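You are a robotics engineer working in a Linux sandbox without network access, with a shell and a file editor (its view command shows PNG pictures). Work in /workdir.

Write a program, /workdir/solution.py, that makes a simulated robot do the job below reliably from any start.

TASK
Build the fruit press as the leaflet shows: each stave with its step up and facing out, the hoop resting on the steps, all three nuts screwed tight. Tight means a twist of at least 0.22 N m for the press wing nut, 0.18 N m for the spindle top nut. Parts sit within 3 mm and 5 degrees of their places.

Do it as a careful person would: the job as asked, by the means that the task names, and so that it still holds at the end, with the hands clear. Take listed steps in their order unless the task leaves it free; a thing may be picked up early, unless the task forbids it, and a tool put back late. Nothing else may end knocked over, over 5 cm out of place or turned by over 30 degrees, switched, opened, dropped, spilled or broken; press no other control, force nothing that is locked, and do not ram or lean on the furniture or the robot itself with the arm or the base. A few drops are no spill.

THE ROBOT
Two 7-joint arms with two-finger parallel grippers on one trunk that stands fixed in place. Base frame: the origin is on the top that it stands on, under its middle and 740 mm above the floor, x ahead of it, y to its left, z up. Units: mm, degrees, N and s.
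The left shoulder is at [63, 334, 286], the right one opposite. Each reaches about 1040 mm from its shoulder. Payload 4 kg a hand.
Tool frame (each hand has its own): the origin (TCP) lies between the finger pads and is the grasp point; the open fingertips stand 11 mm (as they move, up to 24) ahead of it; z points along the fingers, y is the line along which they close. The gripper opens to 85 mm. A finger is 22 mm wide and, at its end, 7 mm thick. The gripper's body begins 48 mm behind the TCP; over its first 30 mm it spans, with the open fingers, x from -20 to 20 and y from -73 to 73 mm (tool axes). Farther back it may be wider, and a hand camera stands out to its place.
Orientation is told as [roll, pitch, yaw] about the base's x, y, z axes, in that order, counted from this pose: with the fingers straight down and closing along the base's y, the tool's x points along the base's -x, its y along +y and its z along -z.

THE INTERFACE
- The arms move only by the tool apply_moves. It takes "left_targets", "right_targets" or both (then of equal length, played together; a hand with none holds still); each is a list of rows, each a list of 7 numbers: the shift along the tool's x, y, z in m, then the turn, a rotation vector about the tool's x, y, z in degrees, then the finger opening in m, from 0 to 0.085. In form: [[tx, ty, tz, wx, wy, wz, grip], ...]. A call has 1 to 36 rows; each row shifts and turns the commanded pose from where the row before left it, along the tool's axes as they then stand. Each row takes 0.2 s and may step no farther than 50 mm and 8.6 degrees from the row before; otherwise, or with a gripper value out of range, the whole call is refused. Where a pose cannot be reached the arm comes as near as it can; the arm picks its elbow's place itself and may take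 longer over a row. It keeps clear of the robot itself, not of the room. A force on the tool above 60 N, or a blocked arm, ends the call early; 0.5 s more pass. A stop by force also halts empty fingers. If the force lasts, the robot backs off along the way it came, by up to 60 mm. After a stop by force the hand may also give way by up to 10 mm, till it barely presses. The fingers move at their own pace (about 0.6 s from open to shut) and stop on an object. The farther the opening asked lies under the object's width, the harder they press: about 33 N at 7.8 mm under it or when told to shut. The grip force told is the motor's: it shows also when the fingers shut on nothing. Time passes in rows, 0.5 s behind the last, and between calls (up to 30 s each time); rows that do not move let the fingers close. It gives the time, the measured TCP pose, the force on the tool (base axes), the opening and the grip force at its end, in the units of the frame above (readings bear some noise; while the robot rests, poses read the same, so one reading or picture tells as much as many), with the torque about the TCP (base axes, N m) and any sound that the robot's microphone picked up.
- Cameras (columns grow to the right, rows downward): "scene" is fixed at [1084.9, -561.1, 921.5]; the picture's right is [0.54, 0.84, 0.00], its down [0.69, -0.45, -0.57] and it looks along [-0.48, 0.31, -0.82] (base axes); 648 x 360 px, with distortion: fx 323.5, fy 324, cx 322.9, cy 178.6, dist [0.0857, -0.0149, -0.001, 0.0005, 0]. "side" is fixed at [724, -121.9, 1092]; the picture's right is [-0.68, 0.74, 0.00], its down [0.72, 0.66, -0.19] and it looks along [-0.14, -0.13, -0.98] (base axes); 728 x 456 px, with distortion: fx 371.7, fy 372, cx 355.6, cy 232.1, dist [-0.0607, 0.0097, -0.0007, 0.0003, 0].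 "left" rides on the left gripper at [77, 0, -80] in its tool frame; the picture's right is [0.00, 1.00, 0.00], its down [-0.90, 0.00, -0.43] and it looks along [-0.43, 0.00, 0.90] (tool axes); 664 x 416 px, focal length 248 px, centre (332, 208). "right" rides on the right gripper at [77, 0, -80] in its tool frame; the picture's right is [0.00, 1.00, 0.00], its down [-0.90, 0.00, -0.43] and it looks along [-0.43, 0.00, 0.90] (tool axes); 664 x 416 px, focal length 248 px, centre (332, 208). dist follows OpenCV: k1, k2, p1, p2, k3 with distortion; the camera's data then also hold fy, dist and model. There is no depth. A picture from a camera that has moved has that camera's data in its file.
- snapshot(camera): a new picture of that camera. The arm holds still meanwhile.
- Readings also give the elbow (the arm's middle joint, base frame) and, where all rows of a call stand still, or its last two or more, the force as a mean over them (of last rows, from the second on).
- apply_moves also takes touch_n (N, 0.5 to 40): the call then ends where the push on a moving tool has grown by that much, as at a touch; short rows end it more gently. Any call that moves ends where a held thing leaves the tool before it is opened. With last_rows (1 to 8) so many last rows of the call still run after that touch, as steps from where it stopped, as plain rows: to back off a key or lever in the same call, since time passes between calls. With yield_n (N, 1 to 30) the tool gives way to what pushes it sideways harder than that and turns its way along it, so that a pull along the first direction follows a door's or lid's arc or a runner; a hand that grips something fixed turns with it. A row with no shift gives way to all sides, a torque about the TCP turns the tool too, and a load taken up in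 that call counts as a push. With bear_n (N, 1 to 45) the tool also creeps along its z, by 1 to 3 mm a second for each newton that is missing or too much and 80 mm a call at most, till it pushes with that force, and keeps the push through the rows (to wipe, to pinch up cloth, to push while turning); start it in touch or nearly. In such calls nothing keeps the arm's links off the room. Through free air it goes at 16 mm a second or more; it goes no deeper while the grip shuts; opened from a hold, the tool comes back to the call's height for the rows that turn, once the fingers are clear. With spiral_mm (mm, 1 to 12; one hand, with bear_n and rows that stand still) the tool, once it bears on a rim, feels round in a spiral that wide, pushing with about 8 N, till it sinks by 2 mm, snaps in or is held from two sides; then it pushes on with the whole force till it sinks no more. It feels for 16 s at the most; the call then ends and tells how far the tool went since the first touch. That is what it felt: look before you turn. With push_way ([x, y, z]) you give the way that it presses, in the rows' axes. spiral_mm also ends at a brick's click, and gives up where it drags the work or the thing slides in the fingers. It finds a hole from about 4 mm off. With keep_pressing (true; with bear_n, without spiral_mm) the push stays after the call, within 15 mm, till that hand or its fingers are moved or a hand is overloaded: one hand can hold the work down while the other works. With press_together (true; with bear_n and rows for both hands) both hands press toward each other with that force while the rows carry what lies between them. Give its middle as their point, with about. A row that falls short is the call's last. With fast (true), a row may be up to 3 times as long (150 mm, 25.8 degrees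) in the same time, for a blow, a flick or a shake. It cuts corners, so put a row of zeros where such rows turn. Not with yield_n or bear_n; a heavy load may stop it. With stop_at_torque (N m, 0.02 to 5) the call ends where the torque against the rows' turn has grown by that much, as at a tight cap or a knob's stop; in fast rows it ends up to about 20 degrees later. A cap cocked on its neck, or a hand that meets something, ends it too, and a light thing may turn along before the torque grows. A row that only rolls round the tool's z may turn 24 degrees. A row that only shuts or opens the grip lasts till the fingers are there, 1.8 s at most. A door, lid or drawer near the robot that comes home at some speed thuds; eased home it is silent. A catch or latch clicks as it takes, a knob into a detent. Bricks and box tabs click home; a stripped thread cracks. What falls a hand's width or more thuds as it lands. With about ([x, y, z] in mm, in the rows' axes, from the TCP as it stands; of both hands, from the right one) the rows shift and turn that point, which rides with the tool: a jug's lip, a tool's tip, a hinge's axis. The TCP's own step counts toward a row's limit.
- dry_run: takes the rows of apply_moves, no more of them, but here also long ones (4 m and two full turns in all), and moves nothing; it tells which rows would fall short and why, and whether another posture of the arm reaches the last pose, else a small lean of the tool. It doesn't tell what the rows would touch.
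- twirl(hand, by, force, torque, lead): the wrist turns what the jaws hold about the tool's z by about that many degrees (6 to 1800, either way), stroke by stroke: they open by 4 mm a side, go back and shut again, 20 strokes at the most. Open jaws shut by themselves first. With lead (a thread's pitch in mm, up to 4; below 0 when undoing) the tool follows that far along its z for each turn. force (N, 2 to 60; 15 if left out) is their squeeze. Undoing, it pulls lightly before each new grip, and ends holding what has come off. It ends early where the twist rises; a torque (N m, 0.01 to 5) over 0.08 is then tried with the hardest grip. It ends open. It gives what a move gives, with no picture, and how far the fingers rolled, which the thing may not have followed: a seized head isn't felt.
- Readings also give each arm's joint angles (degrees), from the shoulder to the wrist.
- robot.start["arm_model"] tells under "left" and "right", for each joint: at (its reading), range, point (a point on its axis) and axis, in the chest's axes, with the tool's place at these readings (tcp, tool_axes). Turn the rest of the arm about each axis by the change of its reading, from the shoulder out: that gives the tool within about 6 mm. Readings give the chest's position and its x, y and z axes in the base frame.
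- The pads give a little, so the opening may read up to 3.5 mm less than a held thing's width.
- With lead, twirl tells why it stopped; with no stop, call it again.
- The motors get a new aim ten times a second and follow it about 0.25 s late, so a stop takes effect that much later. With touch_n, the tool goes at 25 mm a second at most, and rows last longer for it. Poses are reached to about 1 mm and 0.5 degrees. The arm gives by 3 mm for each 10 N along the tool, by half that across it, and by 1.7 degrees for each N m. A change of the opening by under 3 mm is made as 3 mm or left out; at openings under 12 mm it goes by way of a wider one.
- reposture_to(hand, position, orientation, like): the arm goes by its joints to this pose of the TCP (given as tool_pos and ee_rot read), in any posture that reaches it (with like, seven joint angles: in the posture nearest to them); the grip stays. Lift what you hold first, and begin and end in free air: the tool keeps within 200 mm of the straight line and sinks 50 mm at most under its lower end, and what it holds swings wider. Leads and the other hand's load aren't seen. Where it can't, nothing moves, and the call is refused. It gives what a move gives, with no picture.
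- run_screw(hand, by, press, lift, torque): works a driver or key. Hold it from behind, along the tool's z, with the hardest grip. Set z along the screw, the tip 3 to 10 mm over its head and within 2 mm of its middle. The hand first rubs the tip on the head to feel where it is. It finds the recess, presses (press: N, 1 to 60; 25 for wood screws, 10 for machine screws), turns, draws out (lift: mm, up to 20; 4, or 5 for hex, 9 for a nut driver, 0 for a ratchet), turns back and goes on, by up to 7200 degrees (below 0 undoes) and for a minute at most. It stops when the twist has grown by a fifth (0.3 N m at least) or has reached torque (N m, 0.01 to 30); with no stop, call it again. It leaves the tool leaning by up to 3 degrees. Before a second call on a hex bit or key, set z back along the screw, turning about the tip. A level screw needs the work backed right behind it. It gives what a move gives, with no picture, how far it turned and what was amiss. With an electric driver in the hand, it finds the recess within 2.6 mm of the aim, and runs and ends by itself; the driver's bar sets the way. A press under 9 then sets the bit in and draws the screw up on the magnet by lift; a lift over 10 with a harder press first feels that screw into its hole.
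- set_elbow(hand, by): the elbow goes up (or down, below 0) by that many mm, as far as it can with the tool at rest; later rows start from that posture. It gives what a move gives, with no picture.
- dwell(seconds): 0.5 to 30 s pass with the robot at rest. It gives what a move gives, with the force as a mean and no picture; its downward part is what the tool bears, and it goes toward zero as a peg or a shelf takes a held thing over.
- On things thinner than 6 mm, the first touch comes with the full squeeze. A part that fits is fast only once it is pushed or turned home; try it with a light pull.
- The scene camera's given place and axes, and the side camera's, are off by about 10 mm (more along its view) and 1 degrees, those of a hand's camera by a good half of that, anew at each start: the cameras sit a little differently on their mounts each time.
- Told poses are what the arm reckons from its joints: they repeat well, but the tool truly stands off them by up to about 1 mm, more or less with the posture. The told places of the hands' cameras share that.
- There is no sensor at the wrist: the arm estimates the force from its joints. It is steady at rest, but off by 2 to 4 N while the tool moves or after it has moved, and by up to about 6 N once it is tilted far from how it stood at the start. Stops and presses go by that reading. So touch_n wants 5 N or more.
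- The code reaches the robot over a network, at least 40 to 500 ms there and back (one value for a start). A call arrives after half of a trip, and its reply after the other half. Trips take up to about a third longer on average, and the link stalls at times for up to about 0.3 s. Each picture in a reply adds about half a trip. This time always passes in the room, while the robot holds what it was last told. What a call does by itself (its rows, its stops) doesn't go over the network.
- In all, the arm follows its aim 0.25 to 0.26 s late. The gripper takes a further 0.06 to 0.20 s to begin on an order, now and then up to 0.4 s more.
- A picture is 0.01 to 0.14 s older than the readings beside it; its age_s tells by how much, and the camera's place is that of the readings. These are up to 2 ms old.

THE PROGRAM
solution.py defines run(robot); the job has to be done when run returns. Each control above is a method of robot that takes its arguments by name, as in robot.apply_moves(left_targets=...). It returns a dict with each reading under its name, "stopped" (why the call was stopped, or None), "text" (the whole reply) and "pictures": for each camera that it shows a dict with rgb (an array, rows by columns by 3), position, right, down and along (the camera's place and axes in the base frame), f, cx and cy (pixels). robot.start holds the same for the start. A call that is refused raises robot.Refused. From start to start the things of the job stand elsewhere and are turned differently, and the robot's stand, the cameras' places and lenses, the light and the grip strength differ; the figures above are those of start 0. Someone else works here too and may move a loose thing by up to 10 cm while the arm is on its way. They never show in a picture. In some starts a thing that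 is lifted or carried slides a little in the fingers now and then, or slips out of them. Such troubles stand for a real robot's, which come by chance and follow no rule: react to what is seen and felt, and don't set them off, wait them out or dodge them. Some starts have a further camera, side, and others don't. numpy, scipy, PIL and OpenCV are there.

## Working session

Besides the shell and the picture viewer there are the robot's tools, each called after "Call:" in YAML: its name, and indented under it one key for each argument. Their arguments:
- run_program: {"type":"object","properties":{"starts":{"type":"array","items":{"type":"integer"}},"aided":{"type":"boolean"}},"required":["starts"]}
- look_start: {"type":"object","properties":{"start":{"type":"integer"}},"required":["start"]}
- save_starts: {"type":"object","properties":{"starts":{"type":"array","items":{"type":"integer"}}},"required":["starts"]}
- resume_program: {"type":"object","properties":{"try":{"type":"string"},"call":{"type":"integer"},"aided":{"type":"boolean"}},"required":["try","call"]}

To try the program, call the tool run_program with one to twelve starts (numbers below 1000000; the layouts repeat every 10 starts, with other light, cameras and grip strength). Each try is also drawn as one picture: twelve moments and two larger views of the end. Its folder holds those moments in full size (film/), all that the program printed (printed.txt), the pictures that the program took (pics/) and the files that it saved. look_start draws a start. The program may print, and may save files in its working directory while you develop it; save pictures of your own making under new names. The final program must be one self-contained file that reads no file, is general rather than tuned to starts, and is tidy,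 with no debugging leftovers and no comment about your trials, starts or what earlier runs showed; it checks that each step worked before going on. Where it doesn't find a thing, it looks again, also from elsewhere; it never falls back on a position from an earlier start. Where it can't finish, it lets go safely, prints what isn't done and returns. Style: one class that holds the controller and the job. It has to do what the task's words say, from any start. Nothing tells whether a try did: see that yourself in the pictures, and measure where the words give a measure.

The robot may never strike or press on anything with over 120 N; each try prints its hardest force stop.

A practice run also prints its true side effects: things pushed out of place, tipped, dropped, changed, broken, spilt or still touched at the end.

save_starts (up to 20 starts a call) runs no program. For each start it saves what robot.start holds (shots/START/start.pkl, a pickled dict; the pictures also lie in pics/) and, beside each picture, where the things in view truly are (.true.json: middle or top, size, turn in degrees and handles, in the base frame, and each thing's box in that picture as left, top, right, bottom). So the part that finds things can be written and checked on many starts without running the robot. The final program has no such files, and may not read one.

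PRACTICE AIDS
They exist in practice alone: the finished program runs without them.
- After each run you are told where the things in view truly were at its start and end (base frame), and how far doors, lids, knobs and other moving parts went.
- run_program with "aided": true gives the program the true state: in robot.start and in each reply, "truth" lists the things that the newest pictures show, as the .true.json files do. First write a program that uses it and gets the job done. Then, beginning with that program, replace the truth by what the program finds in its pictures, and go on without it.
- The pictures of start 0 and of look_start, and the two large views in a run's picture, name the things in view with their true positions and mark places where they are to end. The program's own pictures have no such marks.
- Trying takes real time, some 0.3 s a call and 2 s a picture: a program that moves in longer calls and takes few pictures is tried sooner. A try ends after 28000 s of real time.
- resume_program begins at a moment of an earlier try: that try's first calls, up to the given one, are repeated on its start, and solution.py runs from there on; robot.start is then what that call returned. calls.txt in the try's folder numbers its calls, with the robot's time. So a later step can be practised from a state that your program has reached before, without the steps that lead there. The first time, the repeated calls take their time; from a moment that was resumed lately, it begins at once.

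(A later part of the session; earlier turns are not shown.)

```bash
cd /workdir && cat src/d_arm.py src/d_grips.py
```

```text
# ---------------------------------------------------------------- arms and hands

HANDS = ("right", "left")
OTHER = dict(zip(HANDS, HANDS[::-1]))
DOWN = np.diag([-1.0, 1.0, -1.0, 1.0])
CAMERA = frame([77, 0, -80], [-0.43, 0, 0.90], Y)
WIDE = 85.0
ARM_LENGTH, NEAREST, FARTHEST = 1040.0, 258.0, 722.0
UNSEEN_HEIGHT = 290.0


def make_arm(start, hand):
    """The arm's joint points, joint axes and tool pose with all joints at zero."""
    model = start["arm_model"][hand]
    chest = frame(start["chest position"], start["chest axes"][2], start["chest axes"][0])
    arm = Record(points=place(chest, model["point"]), axes=unit(model["axis"]) @ chest[:3, :3].T,
                 tool=chest @ frame(model["tcp"], model["tool_axes"][2], model["tool_axes"][0]))
    tools, points, axes = arm_chain(arm, -np.array([model["at"]]))
    return Record(points=points[0], axes=axes[0], tool=tools[0], limits=np.array(model["range"]),
                  wrist=place(inverse(tools[0]), points[0, 5]))


def arm_chain(arm, postures):
    """Tool poses, joint points and joint axes for rows of joint angles."""
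    angles = np.radians(postures)[..., None, None]
    cross = np.cross(np.eye(3), arm.axes[:, None])
    links = np.tile(np.eye(4), (len(postures), 7, 1, 1))
    links[..., :3, :3] += np.sin(angles) * cross + (1 - np.cos(angles)) * (cross @ cross)
    links[..., :3, 3] = arm.points - np.einsum("njab,jb->nja", links[..., :3, :3], arm.points)
    for j in range(1, 7):
        links[:, j] = links[:, j - 1] @ links[:, j]
    points, axes = (np.einsum("njab,jb->nja", links[..., :3, :3], v) for v in (arm.points, arm.axes))
    return links[:, 6] @ arm.tool, points + links[..., :3, 3], axes


def follow(arm, postures, goals, rounds=2):
    """Postures that reach the goals with the least joint motion, as the robot chooses them."""
    for _ in range(rounds):
        tools, points, axes = arm_chain(arm, postures)
        left = goals[:, :3, :3] @ tools[:, :3, :3].transpose(0, 2, 1)
        error = np.c_[(goals - tools)[:, :3, 3] / 1000, (left - left.transpose(0, 2, 1))[:, [2, 0, 1], [1, 2, 0]] / 2]
        slopes = np.dstack([np.cross(axes, tools[:, None, :3, 3] - points) / 1000, axes])
        normal = slopes.transpose(0, 2, 1) @ slopes + 1e-5 * np.eye(6)
        postures = postures + np.degrees(slopes @ np.linalg.solve(normal, error[..., None]))[..., 0]
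    return postures


def track(arm, posture, way):
    postures = []
    for goal in way:
        posture = follow(arm, posture[None], goal[None])[0]
        postures.append(posture)
    return np.array(postures)


def stretch(arm, tools):
    """From the shoulder to the wrist, for each tool pose."""
    return tools[:, :3, :3] @ arm.wrist + tools[:, :3, 3] - arm.points[1]


def elbow_up(arm, tools):
    """The postures that reach these tool poses with the elbow at its highest."""
    def zyz(R):
        return np.degrees(np.c_[np.arctan2(R[:, 1, 2], R[:, 0, 2]), np.arccos(np.clip(R[:, 2, 2], -1, 1)),
                                np.arctan2(R[:, 2, 1], -R[:, 2, 0])])

    upper, fore = distance(arm.points[3], arm.points[1]), distance(arm.points[5], arm.points[3])
    out = stretch(arm, tools)
    span = np.clip(np.linalg.norm(out, axis=1), upper - fore + 1, upper + fore - 1)
    lift = np.degrees(np.arccos((upper ** 2 + span ** 2 - fore ** 2) / (2 * upper * span)))
    bend = np.degrees(np.arccos((span ** 2 - upper ** 2 - fore ** 2) / (2 * upper * fore)))
    lean = np.degrees(np.arctan2(np.hypot(out[:, 0], out[:, 1]), out[:, 2])) - lift
    slew = np.degrees(np.arctan2(out[:, 1], out[:, 0]))
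    forearm = Rotation.from_euler("ZY", np.c_[slew, lean + bend], degrees=True).as_matrix()
    wrist = zyz(forearm.transpose(0, 2, 1) @ tools[:, :3, :3] @ arm.tool[:3, :3].T)
    senses = np.sign(arm.axes.sum(axis=1))
    return follow(arm, np.c_[slew, lean, 0 * slew, bend, wrist] * senses, tools)


def leeway(arm, postures):
    """Degrees that each posture keeps from the joints' ends, from reaching backward and from singular postures."""
    ends = np.minimum(postures - arm.limits[:, 0], arm.limits[:, 1] - postures) * (1, 1, 1, 2, 1, 1.5, 1)
    slew, lean, swivel, elbow, _, wrist, _ = postures.T
    return np.min([ends.min(axis=1), 120 - np.abs(slew), 105 - np.abs(swivel), elbow - 10, wrist - 12,
                   np.hypot(lean, np.abs(swivel) - 90) - 15], axis=0)


def within_reach(arm, tools, nearest, farthest):
    """The poses, slid level toward or away from the shoulder till the arm reaches them."""
    out = stretch(arm, tools)
    flat = np.hypot(out[:, 0], out[:, 1])
    least, most = (np.sqrt(np.maximum(r ** 2 - out[:, 2] ** 2, 170 ** 2)) for r in (nearest, farthest))
    tools = tools.copy()
    tools[:, :2, 3] += out[:, :2] * (np.clip(flat, least, most) / flat - 1)[:, None]
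    return tools


def arm_balls(arm, postures):
    """Balls along the upper arm and the forearm, for each posture."""
    points = arm_chain(arm, postures)[1]
    shares = np.linspace(0.2, 1, 9)[:, None]
    centres = np.hstack([points[:, [a]] + shares * (points[:, [b]] - points[:, [a]]) for a, b in ((1, 3), (3, 5))])
    return np.dstack([centres, np.full(centres.shape[:2], 52.0)])


def fingertip(gap):
    """How far the fingertips stand ahead of the TCP; they swing forward as they shut."""
    return np.sqrt(57.5 ** 2 - (gap / 2 - 5.7) ** 2) - 33


def hand_balls(gap):
    """Balls that fill the gripper, its camera and the wrist, in the tool's frame."""
    def fill(radius, xs, a, b, count):
        return [(x, y, z, radius) for x in xs for y, z in np.linspace(a, b, count)]

    y, tip = gap / 2, fingertip(gap)
    finger = np.array(
        fill(0.5, (-10.5, 0, 10.5), (y + 0.5, tip - 0.5), (y + 6, tip - 0.5), 2)
        + fill(3.25, (-7.75, 0, 7.75), (y + 3.25, tip - 3.25), (y + 3.25, tip - 35), 7)
        + fill(3.5, (-7.5, 0, 7.5), (y + 7, tip - 9), (y + 10, tip - 35), 5)
        + fill(7, (-7, 7), (y + 12, tip - 40), (y + 25, tip - 51), 3)
        + fill(7, (-5, 5), (y + 25, tip - 51), (55 + gap / 12, -63 - gap / 3.5), 5)
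        + fill(6.5, (-13, 0, 13), (y + 7.6, tip - 44.5), (13, -77), 6)
        + fill(10, (-10, 10), (8, -68), (45, -72), 4)
        + fill(22, (-9, 9), (0, -100), (20, -100), 2))
    body = (fill(43, (0,), (0, -128), (0, -310), 7) + fill(43, (45,), (0, -148), (0, -165), 2)
            + fill(26, (50, 83), (0, -104), (0, -104), 1) + fill(20, (-37,), (0, -98), (0, -118), 2))
    return np.vstack([finger, finger * (1, -1, 1, 1), body])


def outline_balls(s, spacing=7.0):
    """Small balls over a shape's corners, edges and rods."""
    rods = [np.linspace(cone[[0, 1, 2, 6]], cone[[3, 4, 5, 7]], 8)[1:-1] for cone in s.cones if cone[6] < 14]
    points = np.vstack([corners(s), s.edges[:, 0]])
    points = points[np.unique(np.round(points / spacing), axis=0, return_index=True)[1]]
    return np.vstack([np.c_[points, np.full(len(points), 1.0)], *rods])


def mask_fingers(view, gap):
    """Mark the pixels of a hand camera's view that its own gripper covers."""
    balls = hand_balls(gap)
    centres = place(view.told @ inverse(CAMERA), balls[:, :3])
    depths = place(inverse(view.pose), centres)[:, 2]
    for pixel, depth, ball in zip(project(view, centres), depths, balls):
        if ball[3] < 15 and depth > 15:
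            cv2.circle(view.free, np.int32(np.round(pixel)), int(view.focal[0] * (ball[3] + 1.8) / depth + 1), 0, -1)


def pad_shape():
    """The edges of the wide open finger pads that the hand's own camera sees, in the tool's frame."""
    inner, near, far, tip, root = 43.05, 10.7, -11.3, 12.1, -25.5
    side = [(near, inner + y, z) for y, z in ((1.5, tip - 3.1), (6.75, tip - 3.1), (6.75, root), (1.5, root))]
    lines = [*zip(side, side[1:] + side[:1]), ((8, inner, tip), (-8.5, inner, tip)),
             ((far, inner, tip - 6), (far, inner, root + 1)), ((far, inner, root), (far, inner + 4, root))]
    edges = np.concatenate([line(a, b, X, X, 1.0)[1:-1] for a, b in lines])
    return shape(np.concatenate([edges, edges * (1, -1, 1)]), solids=box(1, 1, root - 2, root - 1).solids)


def find_mount(view):
    """How a hand camera sits off its told place, judged by where it sees the open fingers."""
    view, pads = altered(view, pose=CAMERA, free=np.ones_like(view.free)), pad_shape()
    depths = [shift(*depth * CAMERA[:3, 2]) for depth in range(-39, 40, 3)]
    shifts = grid(20, 1.5) @ CAMERA[:3, :3].T
    depth, across = divmod(sweep(pads, depths, shifts, [view], 2).argmax(), len(shifts))
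    pose = shift(*shifts[across]) @ depths[depth]
    for reaches in ((5, 3, 2, 1.5), (1.5, 1.2)):
        pose = fit(pads, pose, [view], (3, 3, 3, 1, 1, 1), reaches).pose
    return inverse(CAMERA) @ inverse(pose) @ CAMERA


def middle_pose(poses):
    return shift(*np.median([T[:3, 3] for T in poses], axis=0)) @ turn(np.median([*map(rotation_vector, poses)], axis=0))


def trim_mount(mount, views, scene):
    """The mount, turned about the finger pads till the views agree with the scene's shape."""
    pads, errors, weights = shift(z=-7), [], []
    for view in views:
        axes = view.told @ inverse(CAMERA) @ pads
        result = fit(scene, np.eye(4), [view], (0, 0, 0, 0.3, 0.3, 0.3), (3, 2, 1.5), axes=axes)
        errors.append(rotation_vector(inverse(axes) @ result.pose @ axes))
        weights.append(result.share * result.count + 1e-6)
    error = about(pads[:3, 3], turn(np.average(errors, axis=0, weights=weights)))
    return inverse(CAMERA) @ inverse(error) @ CAMERA @ mount


def overview_poses(arm, slew):
    """Tool poses from which the hand's camera sees the table from high above, the inmost two first."""
    side, poses = -np.sign(arm.points[1, 1]), []
    for azimuth, radius, roll, slant in ((55, 480, -70, 0), (55, 470, 80, 0), (25, 560, 0, 20), (-5, 430, 80, 0),
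                                         (20, 400, 0, -15), (-5, 450, -70, 0)):
        out = heading(side * (azimuth + slew))
        eye = arm.points[1] * (1, 1, 0) + radius * out + 490 * Z
        poses.append(frame(eye, np.tan(np.radians(slant)) * out - Z, heading(bearing(out) + side * roll - 90)))
    return within_reach(arm, np.array(poses) @ inverse(CAMERA), 300, 700)


def rest_pose(arm):
    azimuth = 35 * np.sign(arm.points[1, 1])
    return shift(*arm.points[1, :2], 400) @ turn(Z, azimuth) @ shift(400) @ turn(Z, 180) @ DOWN


def rest_posture(arm):
    return elbow_up(arm, rest_pose(arm)[None])


def stroke(tool):
    """From this tool pose half a turn to the right, and back to the middle of it."""
    return [tool @ turn(Z, angle) for angle in (90, 180, 90)]


# ---------------------------------------------------------------- the things, and how to know, hold and fit them

LIFT, PUSH = 30.0, 48.0


def make_thing(name, s, colour=None, middle=(0, 0, 0), girth=0, rests=(), tumbles=(), lookalikes=(), slack=0):
    """A thing on the table.

    Its colour shows within `girth` of the point `middle`, on a long thing `slack` farther. It mostly lies in one of
    the turns `rests`, and after a fall in any of `tumbles`; `lookalikes` are turns that change its looks but little.
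    While it has a carrier, it rides along at the pose `berth` in the carrier's frame.
    """
    return Record(name=name, shape=s, colour=colour, middle=np.array(middle, float), girth=girth, rests=rests,
                  tumbles=tumbles, lookalikes=[about(middle, R) for R in lookalikes], pose=None, carrier=None,
                  berth=None, slack=slack, radius=np.linalg.norm(corners(s)[:, :2], axis=1).max())


def make_part(thing, grips, twins, stands, seat, first_touch, lift, cradles=(), torque=0.0, rack=None, berth=None):
    """A thing that goes into the press, at the pose `seat` in the base's frame.

    It is brought `lift` above its seat and meets the press `first_touch` above it; a nut is tightened
    to `torque`. Its twins are the turns that leave it as it was, its stands the ways to set it down on
    the table, its cradles the places on the rack where it lies without rolling. Leads are poses
    where it may lie, and it is `sure` while its pose needs no closer look; views are the last close
    looks at it, and tries counts the moves planned since it last came up with the hand.
    """
    vars(thing).update(grips=grips, twins=np.array([about(thing.middle, R) for R in twins]), cradles=cradles,
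                       stands=[grounded(thing.shape, T) for T in stands], seat=seat, first_touch=first_touch,
                       lift=lift, torque=torque, tight=not torque, carrier=rack, berth=berth,
                       leads=[], sure=bool(rack), views=[], tries=0)
    return thing


def pinches(centre, closing, approach, width, tilts, bites, slides=(0,), spare=7.0, steepest=180, cost=0.0):
    """Grips across `closing`, tilted about it, whose fingertips pass the centre by each bite.

    A grip holds the tool's pose in the part's frame. Deep grips amid the pads cost least.
    Those tilted by no more than `steepest` are final: they will do for fitting the part.
    """
    grips = []
    for tilt, bite, slide, side in product(tilts, bites, slides, (1, -1)):
        z = turn(closing, tilt)[:3, :3] @ approach
        x = np.cross(side * closing, z)
        grips.append(Record(pose=frame(np.add(centre, (bite - fingertip(width)) * z + slide * x), z, x), width=width,
                            opening=min(width + 2 * spare, WIDE), rough=False,
                            cost=cost + (max(bites) - bite) / (np.ptp(bites) + 2) * 2 + abs(slide) * 0.15,
                            final=abs(tilt) <= steepest and (steepest > 0 or slide == 0)))
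    return grips


def rough_grips(part):
    """Grips from all sides on the part as it lies. Those cost least that meet it deep and at opposite points."""
    grips, balls = [], outline_balls(part.shape, 2)
    for R in attitudes(16, spun(15, 180)):
        axes = (inverse(part.pose) @ R @ DOWN)[:3, :3]
        points = (balls[:, :3] - part.middle) @ axes
        for slide, bite in product(both_ways(0, 8, 15), (6, 3, 0)) if R[2, 2] > 0.6 else ():
            between = (np.abs(points[:, 0] - slide) < 11.5) & (points[:, 2] < bite)
            if between.sum() > 8:
                reaches = [side * points[between, 1] + balls[between, 3] - 1 for side in (1, -1)]
                a, b = (points[between][reach > reach.max() - 1.5].mean(axis=0) for reach in reaches)
                width = 2 * np.ceil((reaches[0].max() + reaches[1].max()) / 2)
                cost = (4 * np.hypot(*(a - b)[::2]) / max(width, 4) + abs(slide) / 10
                        + max(0, 5 - bite + max(a[2], b[2])) / 2)
                if cost < 3.5 and width < 60:
                    centre = part.middle + axes @ (slide, (reaches[0].max() - reaches[1].max()) / 2, 0)
                    grips += pinches(centre, axes[:, 1], axes[:, 2], width, (0,), (bite,), (0,), 4, -1, cost)
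    for grip in grips:
        grip.rough = True
    return grips


def push_grips(part, way):
    """Grips without width that put the shut fingertips just behind the part, to push it this way."""
    points, middle, fingers, grips = corners(part.shape, part.pose), middle_of(part), hand_balls(0), []
    rear = middle + ((points - middle) @ way).min() * way
    for tool in (R @ DOWN for R in attitudes(24, spun(45)) if R[2, 2] > 0.6):
        lowest = (fingers[:, :3] @ tool[2, :3] - fingers[:, 3]).min()
        for back, height in product((-6, 0, 6, 12, 18), (3, 6.5, 10)):
            x, y, _ = rear - back * way - fingertip(0) * tool[:3, 2]
            pose = inverse(part.pose) @ shift(x, y, points[:, 2].min() + height - lowest) @ tool
            grips.append(Record(pose=pose, width=0, opening=0, cost=back / 10 + height / 2))
    return grips


def combined(first, then):
    return [B @ A for A, B in product(first, then)]


def leans(axis, *angles):
    return [turn(axis, angle) for angle in angles]


def make_fixtures():
    return [make_thing("base", base_shape(), "red", (0, 0, 30), 90, spun(10), lookalikes=leans(Z, 180)),
            make_thing("rack", rack_shape(), "blue", (0, -5, MAT_TOP), 135, spun(8)),
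            make_thing("mat", box(270, 280, 0, MAT_TOP, step=6), "blue", (0, 0, MAT_TOP), 135, spun(5, 180)),
            make_thing("leaflet", leaflet_shape(), "white", (0, 76, 132), 150, spun(6))]


def make_ring():
    thing = make_thing("ring", ring_shape(), "iron", (0, 0, 12), 62, spun(9, 180), attitudes(20, spun(20, 180)),
                       spun(36, 180)[1:])
    grips = [grip for a in range(36, 145, 9) for grip in pinches(
        50.8 * heading(a) + 11 * Z, heading(a), -Z, 24.5, both_ways(0, 10, 18, 26, 34), (8, 6, 4, 2), spare=8)]
    return make_part(thing, grips, spun(180), spun(30, 180), shift(z=PAN_FLOOR), POST_TOP - PAN_FLOOR, 190)


def make_stave(rack, berth):
    lying = combined(combined(spun(90, 180), leans(X, 90)), spun(10, 180))
    thing = make_thing("stave", stave_shape(), "oak", (0, 0, 51), 22, spun(15, 180) + lying,
                       attitudes(15, spun(45, 180)), [turn(axis, 180) for axis in (X, Y, Z)], 28)
    grips = pinches((0, 0, 80), Y, -Z, 12, both_ways(0, 8, 16, 24, 32), (22, 14, 7), both_ways(0, 4), spare=6)
    for closing, width in ((X, 24), (Y, 12)):
        grips += pinches((0, 0, 66), closing, -Z, width, both_ways(45, 60), (5, 2), both_ways(0, 7), 6, -1, 2)
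    return make_part(thing, grips, spun(360), spun(30), None, RING_HEIGHT, 110, rack=rack, berth=berth)


def make_hoop():
    thing = make_thing("hoop", tube(52, 55.8, 0, HOOP_HEIGHT), "red", (0, 0, HOOP_HEIGHT / 2), 60, spun(360),
                       attitudes(15, spun(360)))
    grips = pinches((53.5, 0, 22), X, -Z, 4, both_ways(0, 10, 20, 30, 40), (16, 10, 6, 3), steepest=20)
    return make_part(thing, grips, combined(spun(20), leans(X, 0, 180)), spun(360), shift(z=PAN_FLOOR + STAVE_STEP),
                     STAVE_HEIGHT - STAVE_STEP, 95)


def make_plunger():
    thing = make_thing("plunger", plunger_shape(), "oak", (0, 0, 15), 39, spun(360) + combined(leans(X, 9), spun(45)),
                       attitudes(12, spun(360)))
    grips = (pinches((0, 0, 82), Y, -Z, 26, both_ways(0, 15, 30, 40, 50, 60), (14, 9), spare=6, steepest=15)
             + pinches((0, 0, 50), Y, -Z, 26, both_ways(45, 60, 75), (12, 7), steepest=-1, cost=2))
    return make_part(thing, grips, spun(20), spun(360), shift(z=PAN_FLOOR), STAVE_STEP + HOOP_HEIGHT, 185)


def make_beam(rack):
    thing = make_thing("beam", beam_shape(), "oak", (0, 0, 8), 40, combined(leans(X, 0, 90, -90), spun(6, 180)),
                       attitudes(20, spun(15, 180)))
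    grips = [grip for closing in (X, Y)
             for grip in pinches((0, 0, 66), closing, -Z, 10, both_ways(0, 10, 20, 30), (4.5,), spare=10)]
    grips += pinches((0, 0, 42), X, -Z, 16.2, both_ways(45, 60, 75), (9, 5), steepest=-1, cost=2)
    return make_part(thing, grips, spun(180), [], shift(z=POST_SHOULDER), 36, 55, [RACK_REST], 0, rack, RACK_REST)


def make_wing_nut(x):
    thing = make_thing("wing nut", wing_nut_shape(), "brass", (0, 0, 10), 16,
                       combined(leans(X, 90), spun(20)) + spun(20, 180), attitudes(20, spun(20, 180)))
    wing_tips = pinches((0, 0, 15.5), X, -Z, 42, range(-170, 181, 10), (9, 6, 4, 2.5), both_ways(0, 4, 7.5), steepest=0)
    between_wings = pinches((0, 0, 8.6), Z, -Y, 17.2, range(-60, 61, 10), (6.5, 4, 2), (0,), 5, -1, 1.5)
    hub_faces = pinches((0, 0, 5.5), Z, -Y, 11, range(-50, 51, 10), (-2, -3.6), both_ways(0, 4, 7), 5, -1, 4.5)
    cradles = [shift(*slot[:2, 3], RAIL_TOP + 6.3) @ lean @ turn(Z, 90) @ shift(z=-5.5)
               for slot in RACK_SLOTS for lean in leans(Y, 90, -90)]
    return make_part(thing, wing_tips + between_wings + hub_faces, spun(180),
                     combined(leans(X, *both_ways(0, 18, 90)), spun(30, 180)), shift(x, 0, POST_SHOULDER + BEAM_HEIGHT),
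                     POST_TOP - POST_SHOULDER - BEAM_HEIGHT, 45, cradles, 0.35)


def make_bar():
    thing = make_thing("bar", bar_shape(), "red", (0, 0, BAR_HEIGHT / 2), 15,
                       combined(combined(leans(X, 0, 90), leans(Y, 0, 14, -14)), spun(10, 180)),
                       combined(combined(leans(X, 0, 45, 90, 135), leans(Y, 0, 12, 24, 36, 48)), spun(10)))
    grips = (pinches((0, 0, 6), Y, -Z, 27.6, both_ways(0, 15, 30), (4, 2))
             + pinches((0, 9, 6), X, -Z, 27.6, (-30, -45, -60), (4, 2, 0), both_ways(0, 4, 7), 6, -1, 2))
    return make_part(thing, grips, combined(spun(180), leans(X, 0, 180)), spun(30, 180),
                     shift(z=POST_SHOULDER + SQUARE_FOOT), SPINDLE_TOP - SQUARE_FOOT, 45)


def make_top_nut():
    lying = combined(leans(X, 90), spun(20))
    thing = make_thing("top nut", top_nut_shape(), "black", (0, 0, 10.5), 13, spun(360) + lying,
                       attitudes(20, spun(360)), leans(X, 180))
    grips = pinches((0, 0, 10.5), Y, -Z, 27, range(-165, 181, 15), (5.5, 3, 0.5), both_ways(0, 3, 7), steepest=0)
    return make_part(thing, grips, spun(30), spun(360) + combined(leans(X, 15, 90), spun(60)),
                     shift(z=POST_SHOULDER + SQUARE_FOOT + BAR_HEIGHT),
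                     SPINDLE_TOP - SQUARE_FOOT - BAR_HEIGHT, 45, torque=0.3)


def heights_of(part):
    """How high the middle of the part may be, lying or standing."""
    return sorted({10, 22, max(22, part.middle[2] + 6)})


def is_round(part):
    return len(part.twins) > 10


def turning_grip(nut):
    return min((grip for grip in nut.grips if grip.final), key=lambda grip: grip.pose[2, 3])


def middle_of(thing, pose=None):
    return place(thing.pose if pose is None else pose, thing.middle)


def settled(part, pose, ground):
    """The pose, made level and set on a surface where it very nearly is so, and not below the ground."""
    if is_round(part) and abs(pose[2, 2]) < 0.9:
        pose = frame(pose[:3, 3], pose[:3, 2], np.cross(Z, pose[:3, 2]))
    axis = max((*pose[:3, :3].T, *-pose[:3, :3].T), key=lambda axis: axis[2])
    if angle_between(axis, Z) < 2.5:
        pose = about(middle_of(part, pose), turn(swing(axis, Z))) @ pose
    foot = corners(part.shape, pose)[:, 2].min()
    surface = min((z for z in (0, MAT_TOP, BLOCK_TOP, RAIL_TOP, PAN_FLOOR) if z >= ground), key=lambda z: abs(z - foot))
    return lifted(pose, surface - foot) if foot < ground or abs(surface - foot) < 2.5 else pose
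```

```bash
cd /workdir && sed -n 1,470p src/e_control.py
```

```text
# ---------------------------------------------------------------- the controller and the job

class FruitPress:
    """Drives the robot, keeps track of where every thing lies, and builds the press.

    A step that goes wrong raises RuntimeError, after which the part is looked for and tried again.
    """

    def __init__(self, robot):
        self.robot = robot
        self.readings = robot.start
        self.arms = {hand: make_arm(robot.start, hand) for hand in HANDS}
        self.aims = {hand: self.tool(hand) for hand in HANDS}
        self.openings = dict.fromkeys(HANDS, WIDE)
        self.mounts = {hand: find_mount(make_view(robot.start["pictures"][hand])) for hand in HANDS}
        self.tables, self.dead_ends = {}, {hand: [] for hand in HANDS}
        self.hand, self.held, self.floor = "right", None, 0.0
        self.base, self.rack, self.mat, self.leaflet = self.fixtures = make_fixtures()
        self.ring = make_ring()
        self.staves = [make_stave(self.rack, berth) for berth in RACK_SLOTS]
        self.upper_parts = [make_hoop(), make_plunger(), make_beam(self.rack), make_wing_nut(-POST_X),
                            make_wing_nut(POST_X), make_bar(), make_top_nut()]
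        self.parts = [self.ring, *self.staves, *self.upper_parts]
        self.stand = make_thing("robot", stand_shape(self.arms.values()))
        self.stand.pose = np.eye(4)
        self.things = [self.stand, *self.fixtures, *self.parts]

    # ------------------------------------------------------------ readings and plain moves

    def reading(self, name, hand=None):
        return np.array(self.readings[f"{hand or self.hand}_{name}"], float)

    def tool(self, hand=None):
        roll, pitch, yaw = self.reading("ee_rot", hand)
        return shift(*self.reading("tool_pos", hand)) @ turn(Z, yaw) @ turn(Y, pitch) @ turn(X, roll) @ DOWN

    @property
    def aim(self):
        return self.aims[self.hand]

    @property
    def arm(self):
        return self.arms[self.hand]

    def call(self, control, **arguments):
        try:
            reply = getattr(self.robot, control)(**arguments)
        except self.robot.Refused as refusal:
            raise RuntimeError(f"the robot refused: {refusal}") from refusal
        if "right_tool_pos" in reply:
            self.readings = reply
            if self.held:
                self.held.pose = self.tool() @ self.held.in_hand
        return reply

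    def play(self, way, openings=None, **options):
        """Send the tool through these poses, one a row. Tells whether all rows ran."""
        openings = np.broadcast_to(self.openings[self.hand] if openings is None else openings, len(way))
        start = self.aim
        steps = [inverse(A) @ B for A, B in zip([start, *way], way)]
        rows = [[*map(float, S[:3, 3] / 1000), *map(float, rotation_vector(S)), float(opening) / 1000]
                for S, opening in zip(steps, openings)]
        for first in range(0, len(rows), 36):
            reply = self.call("apply_moves", **{f"{self.hand}_targets": rows[first:first + 36]}, **options)
            last = min(first + 36, len(rows)) - 1
            self.aims[self.hand], self.openings[self.hand] = way[last], float(openings[last])
            if reply["stopped"] or "out of reach" in reply["text"]:
                self.aims[self.hand] = tool = self.tool()
                if "on the row's line" in reply["text"]:
                    line = through(start, way, stride=0.25, angle=0.25)
                    self.aims[self.hand] = min(line, key=lambda T: sum(apart(T, tool)))
                return False
        return True

    def slide(self, *poses, speed=120.0, **options):
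        """Straight through these poses, at this many mm a second."""
        return self.play(through(self.aim, poses, stride=speed / 5), **options)

    def rise(self, height):
        return self.slide(within_reach(self.arm, lifted(self.aim, height)[None], NEAREST, FARTHEST)[0])

    def set_fingers(self, opening):
        return self.play([self.aim], opening)

    def squeeze(self, grip):
        """Shut the fingers hard. Tells whether they hold a thing of the grip's width, or with a rough grip of any."""
        shut = self.set_fingers(0 if grip.rough else max(grip.width - 11, 0))
        if grip.rough:
            grip.width = max(float(self.reading("finger_gap")), 4)
        return shut and self.gripping(grip.width)

    def gripping(self, width):
        return self.reading("finger_force") > 10 and -min(4.5, width - 1.5) < self.reading("finger_gap") - width < 2.5

    # ------------------------------------------------------------ keeping clear

    def gaps(self, balls, ignore=(), enough=20.0):
        """For each set of balls, its least distance to the table and the things on it."""
        return np.minimum((balls[..., 2] - balls[..., 3]).min(axis=1) - self.floor, self.thing_gaps(balls, ignore, enough))

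    def thing_gaps(self, balls, ignore, enough):
        things = [t for t in self.things if t.pose is not None and not any(t is u for u in (self.held, *ignore))]
        return np.min([np.full(len(balls), enough), *(gaps_to(t.shape, t.pose, balls, enough) for t in things)], axis=0)

    def load_balls(self):
        """The working hand and what it holds, in the tool's frame."""
        balls = hand_balls(self.reading("finger_gap"))
        if self.held:
            balls = np.vstack([balls, place_balls(self.held.in_hand[None], outline_balls(self.held.shape))[0]])
        return balls

    def arm_gaps(self, hand, postures):
        """How far the arm keeps from the things, from its own hand and from the other arm, once that is idle."""
        def arm_and_hand(arm, postures):
            outline = np.array([(0, 0, z, 75) for z in (-40, -150, -250)] + [(60, 0, -130, 55)], float)
            return np.hstack([arm_balls(arm, postures), place_balls(arm_chain(arm, postures)[0], outline)])

        def between(A, B):
            return np.min([np.linalg.norm(A[..., :3] - ball[:, None, :3], axis=2) - A[..., 3] - ball[:, None, 3]
                           for ball in B.transpose(1, 0, 2)], axis=(0, 2))

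        other = self.arms[OTHER[hand]]
        idle = self.reading("joint angles", OTHER[hand])[None] if hand == self.hand else rest_posture(other)
        mine = arm_and_hand(self.arms[hand], postures)
        return np.min([self.gaps(mine[:, 2:18], enough=30), self.thing_gaps(mine[:, :2], [self.stand], 30),
                       between(mine[:, :9], mine[:, 18:]) - 10, between(mine, arm_and_hand(other, idle))], axis=0)

    def find_route(self, goal, then=(), swivel=np.inf):
        """A clear way of rows to the goal and on through `then`, that ends with the elbow swivelled no farther."""
        def clear(way):
            poses = through(start, way, stride=14, angle=4)
            away = (np.linalg.norm(poses[:, None, :2, 3] - ends[:, :2, 3], axis=2)
                    + 60 * np.linalg.norm(poses[:, None, :3, :3] - ends[:, :3, :3], axis=(2, 3)))
            return (self.gaps(place_balls(poses, balls)) >= np.minimum(margins + 0.2 * away, 14).min(axis=1)).all()

        arm, start, balls, posture = self.arm, self.aim, self.load_balls(), self.reading("joint angles")
        ends = np.array([start, goal])
        spans = np.linalg.norm(stretch(arm, ends), axis=1)
        margins = np.clip(self.gaps(place_balls(ends, balls)) - 1.5, (-np.inf, -1), 8)
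        least_leeway = min(4, leeway(arm, posture[None])[0] - 1)
        least_gap = min(8, self.arm_gaps(self.hand, posture[None])[0] - 6)
        detours = [(ends[:, 2, 3].max() + rise, aside) for aside in (0, 120, -120) for rise in (0, 45, 90, 140, 200, 270)]
        for (height, aside), long_way in product([(None, 0), *detours], (False, True)):
            if height is None:
                way = blend(start, goal, long_way=long_way)
            else:
                A, B = (lifted(T, height - T[2, 3]) for T in ends)
                level_leg = blend(A, B, long_way=long_way)
                bow = np.sin(np.linspace(0, np.pi, len(level_leg) + 1)[1:, None])
                level_leg[:, :3, 3] += aside * bow * unit(np.cross(Z, B[:3, 3] - A[:3, 3]))
                way = np.concatenate([blend(start, A), level_leg, blend(B, goal)])
            way = within_reach(arm, way, min(NEAREST + 15, *spans), max(FARTHEST - 15, *spans))
            way = through(start, [*way[:-1], goal], stride=48, angle=8.4)
            postures = track(arm, posture, [*way, *through(goal, [goal, *then])])
            if (leeway(arm, postures).min() > least_leeway and abs(postures[-1, 2]) < swivel
                    and self.arm_gaps(self.hand, postures).min() > least_gap and clear(way)):
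                return way
        return None

    def swing_to(self, posture):
        """Go by the joints to this posture, if that way is clear."""
        postures = np.linspace(self.reading("joint angles"), posture, 40)
        tools = arm_chain(self.arm, postures)[0]
        if (leeway(self.arm, postures[-1:])[0] < 5 or self.arm_gaps(self.hand, postures).min() < 8
                or self.gaps(place_balls(tools, self.load_balls()), enough=30).min() < 25):
            return False
        goal = tools[-1]
        angles = Rotation.from_matrix((goal @ DOWN)[:3, :3]).as_euler("ZYX", degrees=True)[::-1]
        try:
            reply = self.call("reposture_to", hand=self.hand, position=goal[:3, 3].tolist(),
                              orientation=angles.tolist(), like=posture.tolist())
        except RuntimeError:
            return False
        self.aims[self.hand] = goal if max(apart(goal, self.tool())) < 2 else self.tool()
        if reply["stopped"]:
            raise RuntimeError("the arm was stopped on its way")
        return True

    def raised(self, pose, height):
        """The pose, raised to this height at least and well within the arm's reach."""
        return within_reach(self.arm, lifted(pose, max(0, height - pose[2, 3]))[None], 300, 690)[0]

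    def run_route(self, way):
        if not self.play(way):
            raise RuntimeError("the hand was stopped on its way")

    def withdraw(self, height=None):
        """Raise the hand to this height, or else take it to its rest, as far as there is a clear way."""
        if height or not self.swing_to(rest_posture(self.arm)[0]):
            way = self.find_route(self.raised(self.aim, height) if height else rest_pose(self.arm))
            if way is not None:
                self.run_route(way)

    def travel(self, goal, opening=None, then=()):
        """Go to the goal through free air, in a posture from which the poses `then` can be reached."""
        def swing_above_goal(height):
            last, *back = [*then[::-1], goal, self.raised(goal, height)]
            return self.swing_to(track(self.arm, elbow_up(self.arm, last[None])[0], through(last, back))[-1])

        if max(apart(self.aim, self.tool())) > 3:
            self.aims[self.hand] = self.tool()
        if opening is not None and opening < self.openings[self.hand]:
            self.set_fingers(opening)
        way = self.find_route(goal, then, 35 if len(then) else 55)
        for height, swivel in ((150, 35), (250, 45), (340, 60), (420, 90), (None, 60), (None, 90)):
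            if way is None:
                if not any(swing_above_goal(h) for h in (180, 260, 340, 420)):
                    self.withdraw(height)
                way = self.find_route(goal, then, swivel)
        if way is None:
            raise RuntimeError("found no clear way for the hand")
        self.run_route(way)
        if opening is not None and opening > self.openings[self.hand]:
            self.set_fingers(opening)

    def change_to(self, hand):
        """Put the working hand out of the way and go on with this one."""
        if hand != self.hand:
            self.travel(rest_pose(self.arm))
            self.swing_to(rest_posture(self.arm)[0])
            self.hand = hand

    # ------------------------------------------------------------ keeping track of the things

    def riders(self, thing):
        return [rider for rider in self.parts if rider.carrier is thing]

    def loaded(self, thing):
        """The shape of the thing and all that rides on it."""
        riders = [moved(rider.shape, rider.berth) for rider in self.riders(thing)]
        return join(thing.shape, *riders) if riders else thing.shape

    def set_pose(self, thing, pose):
        thing.pose = pose
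        if thing.carrier:
            thing.berth = inverse(thing.carrier.pose) @ pose
        for rider in self.riders(thing):
            rider.pose = None if pose is None else pose @ rider.berth

    def known(self, thing):
        """All else whose place is known."""
        return [t for t in self.things if t.pose is not None and t is not thing and t.carrier is not thing]

    def others(self, thing):
        return [(t.shape, t.pose) for t in self.known(thing)]

    def outline(self, things, margin):
        """Points that ring these things at this distance, seen from above."""
        points = np.vstack([corners(thing.shape, thing.pose)[:, :2] for thing in things])
        return (points[ConvexHull(points).vertices, None] + circle(margin, 8)).reshape(-1, 2)

    def settle(self, part, pose):
        """The pose as the part would rest there, on the table or on one of the mats."""
        on_mat = any(outside(corners(t.shape, t.pose), middle_of(part, pose)) < -part.radius for t in (self.rack, self.mat))
        return settled(part, pose, MAT_TOP * on_mat)

    def refit(self, thing, views, spread, reaches=(5, 3, 2, 1.5), axes=None, least=SEEN):
        """Bring the thing's pose in line with these views. Tells whether they show it there."""
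        result = fit(self.loaded(thing), thing.pose, views, spread, reaches, self.others(thing), axes)
        if result.share > least:
            self.set_pose(thing, result.pose)
        return result.share > least

    # ------------------------------------------------------------ looking and finding

    def view_of(self, reply, hand):
        view = make_view(reply["pictures"][hand], self.mounts[hand], self.tables.get(hand))
        mask_fingers(view, self.reading("finger_gap", hand))
        return view

    def look(self):
        return self.view_of(self.call("snapshot", camera=self.hand), self.hand)

    def viewpoints(self, hand, point, eyes, views):
        """Tool poses that put the hand's camera at these eyes, each with its merit, the best first."""
        arm = self.arms[hand]
        tools = np.array([frame(eye, point - eye, heading(a)) for eye in eyes for a in range(0, 360, 30)])
        tools = tools @ turn(X, -6) @ inverse(CAMERA)
        spans = np.linalg.norm(stretch(arm, tools), axis=1)
        tools = tools[(tools[:, 2, 2] < -0.45) & (spans > NEAREST + 10) & (spans < FARTHEST)]
        if not len(tools):
            return []
        postures = elbow_up(arm, tools)
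        sides = unit((tools @ CAMERA)[:, :3, 3] - point)
        merit = 40 * sides[:, 2] - 0.06 * np.abs(postures - self.reading("joint angles", hand)).sum(axis=1)
        for view in views:
            merit -= 130 * np.maximum(0.68 - np.linalg.norm(sides - unit(view.pose[:3, 3] - point), axis=1), 0)
        clear = ((leeway(arm, postures) > 12) & (self.arm_gaps(hand, postures) > 20)
                 & (self.gaps(place_balls(tools, hand_balls(WIDE)), enough=30) > 25))
        return [Record(hand=hand, pose=tools[i], merit=merit[i] - (0 if hand == self.hand else 25))
                for i in sorted(np.nonzero(clear)[0], key=lambda i: -merit[i])[:3]]

    def peek(self, thing, point, reach, views=()):
        """Look at this point of the thing from about this far, and from another side than these views did."""
        sides = np.array([turn(heading(a), slant)[:3, 2] for a in range(0, 360, 30) for slant in (8, 22, 36, 50)])
        for eyes in (point + factor * reach * sides for factor in (1, 1.3, 1.7, 2.2)):
            for s, T in self.others(thing):
                free = [not hidden(s, T, eye, point[None])[0] for eye in eyes]
                eyes = eyes[free] if sum(free) > 3 else eyes
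            places = [place for hand in HANDS for place in self.viewpoints(hand, point, eyes, views)]
            for place in sorted(places, key=lambda place: -place.merit):
                try:
                    self.change_to(place.hand)
                    self.travel(place.pose, WIDE)
                    return self.look()
                except RuntimeError as setback:
                    print(f"Looking from elsewhere: {setback}.")
        raise RuntimeError("found no place to look from")

    def two_views(self, thing, point, reach):
        first = self.peek(thing, point, reach)
        return [first, self.peek(thing, point, reach, [first])]

    def overview(self, hand, count=6, slew=0.0):
        """Pictures of the table from high above."""
        self.change_to(hand)
        self.withdraw(400)
        views = []
        for pose in overview_poses(self.arm, slew)[:count]:
            try:
                self.travel(pose, None if self.held else WIDE)
                views.append(self.look())
            except RuntimeError as setback:
                print(f"Leaving out a picture: {setback}.")
        return views

    def find_fixtures(self, views, least=SEEN):
        """Find the base, the rack, the mat and the leaflet, unless they still are where they were."""
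        lost = [thing for thing in self.fixtures if thing.pose is None
                or fit(self.loaded(thing), thing.pose, views, (2, 2, 0, 0, 0, 1), (3, 2, 1.5)).share < FOUND]
        last_poses = [thing.pose for thing in lost]
        for thing in lost:
            self.set_pose(thing, None)
        for thing, last_pose in zip(lost, last_poses):
            area = circle(650, x=500) if self.base.pose is None else self.outline([self.base], 450)
            known = [t for t in self.known(thing) if t is not self.held]
            fits = [match(thing, self.loaded(thing), point, thing.rests, views, self.others(thing))
                    for point in sightings(thing, views, area, thing.middle[2:], known)[:3]]
            fits = [result for result in fits if result.share > least
                    and (last_pose is None or distance(*(middle_of(thing, T) for T in (result.pose, last_pose))) < 160)]
            self.set_pose(thing, likeliest(fits).pose if fits else last_pose)

    def find_parts(self, views, wanted=None):
        """Get leads to all the parts that lie loose within reach. For the wanted one, weigh every sighting."""
        loose = [part for part in self.parts if not part.carrier and part is not self.held]
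        for part in loose:
            part.pose, part.sure = None, False
        area = self.outline([self.stand, *self.fixtures], 160)
        for part in loose:
            points = [point for point in sightings(part, views, area, heights_of(part), self.known(part))
                      if min(distance(point, arm.points[1]) for arm in self.arms.values()) < ARM_LENGTH]
            fits = []
            for point in points[:12]:
                fits.append(match(part, part.shape, point, part.rests, views, self.others(part)))
                if fits[-1].share > CLEAR and part is not wanted:
                    break
            fits.sort(key=lambda result: -result.share)
            part.leads = [self.settle(part, result.pose) for result in fits[:4]]
            part.pose = part.leads[0] if fits and fits[0].share > FOUND else None

    def calibrate(self, views):
        """Settle how each hand's camera sits and what the table looks like to it, and find the fixtures."""
        def remount(hand, mount):
            self.mounts[hand] = mount
            for view in views[hand]:
                view.pose, view.table = view.told @ mount, self.tables[hand]

        for hand in HANDS:
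            self.tables[hand] = table_shade(views[hand])
            remount(hand, middle_pose([self.mounts[hand], *map(find_mount, views[hand])]))
        self.find_fixtures(views["right"] + views["left"], FOUND)
        landmarks = [thing for thing in (self.base, self.rack) if thing.pose is not None]
        for hand in HANDS * 2 if landmarks else ():
            for thing in landmarks:
                self.refit(thing, views["right"] + views["left"], (3, 3, 0, 0, 0, 1), (3, 2, 1.5))
            scene = join(*[moved(self.loaded(thing), thing.pose) for thing in landmarks])
            remount(hand, trim_mount(self.mounts[hand], views[hand], scene))

    def first_survey(self):
        """Raise both hands, look over the table with each, and find all the things."""
        views = {hand: [self.view_of(self.robot.start, hand)] for hand in HANDS}
        for self.hand in HANDS[::-1]:
            self.travel(self.raised(self.aim, 400))
        self.floor = UNSEEN_HEIGHT
        for hand, count in (("left", 4), ("right", 6)):
            views[hand] += self.overview(hand, count)
        self.calibrate(views)
        views = views["right"] + views["left"]
        for slew, least in ((15, FOUND), (-15, SEEN), (None, None)):
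            missing = [thing.name for thing in self.fixtures if thing.pose is None]
            if not missing:
                self.floor = 0.0
                return self.find_parts(views)
            if slew:
                views = self.overview("left", 5, slew) + self.overview("right", 5, slew) or views
                self.find_fixtures(views, least)
        raise RuntimeError(f"cannot find the {' and the '.join(missing)}")

    def survey(self, wanted=None, thorough=False):
        """Look over the table again; to be thorough, with both hands and also from closer by."""
        views = self.overview(self.hand, slew=15 * thorough)
        if thorough:
            views += self.overview(OTHER[self.hand])
        if not views:
            raise RuntimeError("got no picture of the table")
        self.find_fixtures(views)
        for thing in (self.rack, self.base, self.mat) if thorough else ():
            views += self.two_views(thing, middle_of(thing), 300)
        self.find_parts(views, wanted)

    def recognise(self, part, lead, views):
        """The part's best fit in these close views: at the lead, or else where its colour shows round there."""
        def best_match(point, *fits):
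            for turns in (part.rests, part.tumbles):
                near = match(part, part.shape, point, turns, views, others)
                tipped = [turn(heading(a), lean) @ shift(*-near.pose[:3, 3]) @ near.pose
                          for a in range(0, 360, 45) for lean in (5, 11)]
                fits += near, match(part, part.shape, middle_of(part, near.pose), tipped, views, others)
                if likeliest(fits).share > CLEAR and part.girth > 20:
                    break
            return likeliest(fits)

        point, others = middle_of(part, lead), self.others(part)
        best = best_match(point, fit(part.shape, lead, views, (3, 3, 2, 5, 5, 5), others=others))
        in_seat = distance(best.pose[:3, 3], (self.base.pose @ part.seat)[:3, 3]) < 9
        if in_seat and best.share > (FOUND if part.name == "stave" else SEEN):
            best.share = max(best.share, CLEAR)
        if best.share < CLEAR:
            points = sightings(part, views, circle(130, 24, *point[:2]), [*heights_of(part), 40], self.known(part))
            best = likeliest([best, *map(best_match, points[:2])])
        return best

    def examine(self, part, lead, again=True):
        """Look closely for the part at or near the lead. Tells whether it is there."""
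        part.carrier, part.pose, point = None, lead, middle_of(part, lead)
        part.views = self.two_views(part, point, min(115 + np.ptp(corners(part.shape), axis=0).max(), 260))
        best = self.recognise(part, lead, part.views)
        if again and best.share > SEEN and distance(middle_of(part, best.pose), point) > 25:
            return self.examine(part, self.settle(part, best.pose), False)
        part.sure = best.share > FOUND
        part.pose = self.settle(part, best.pose) if part.sure else None
        return part.sure

    def locate(self, part):
        """Follow the leads to the part, and get new ones while it is not found."""
        for thorough in (False, True, None):
            while part.leads:
                if self.examine(part, part.leads.pop(0)):
                    part.leads = []
                    return
            if thorough is not None:
                self.survey(part, thorough)
                part.leads = [part.pose] if part.carrier else part.leads
        raise RuntimeError("it is nowhere to be seen")

    # ------------------------------------------------------------ choosing grips

    def rate_grips(self, hand, part, poses, grips, lift):
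        """How well each grip suits the part at each pose, when the hand comes and goes straight up and down."""
        arm = self.arms[hand]
        tools = (poses[:, None] @ np.array([grip.pose for grip in grips])).reshape(-1, 4, 4)
        which_pose, which_grip = np.divmod(np.arange(len(tools)), len(grips))
        tilts = np.degrees(np.arccos(np.clip(-tools[:, 2, 2], -1, 1)))
        live = np.nonzero(tilts < 73)[0]
        for height in (0, lift):
            span = np.linalg.norm(stretch(arm, lifted(tools[live], height)), axis=1)
            live = live[(span > NEAREST) & (span < FARTHEST)]
        scores = np.full(len(tools), -np.inf)
```

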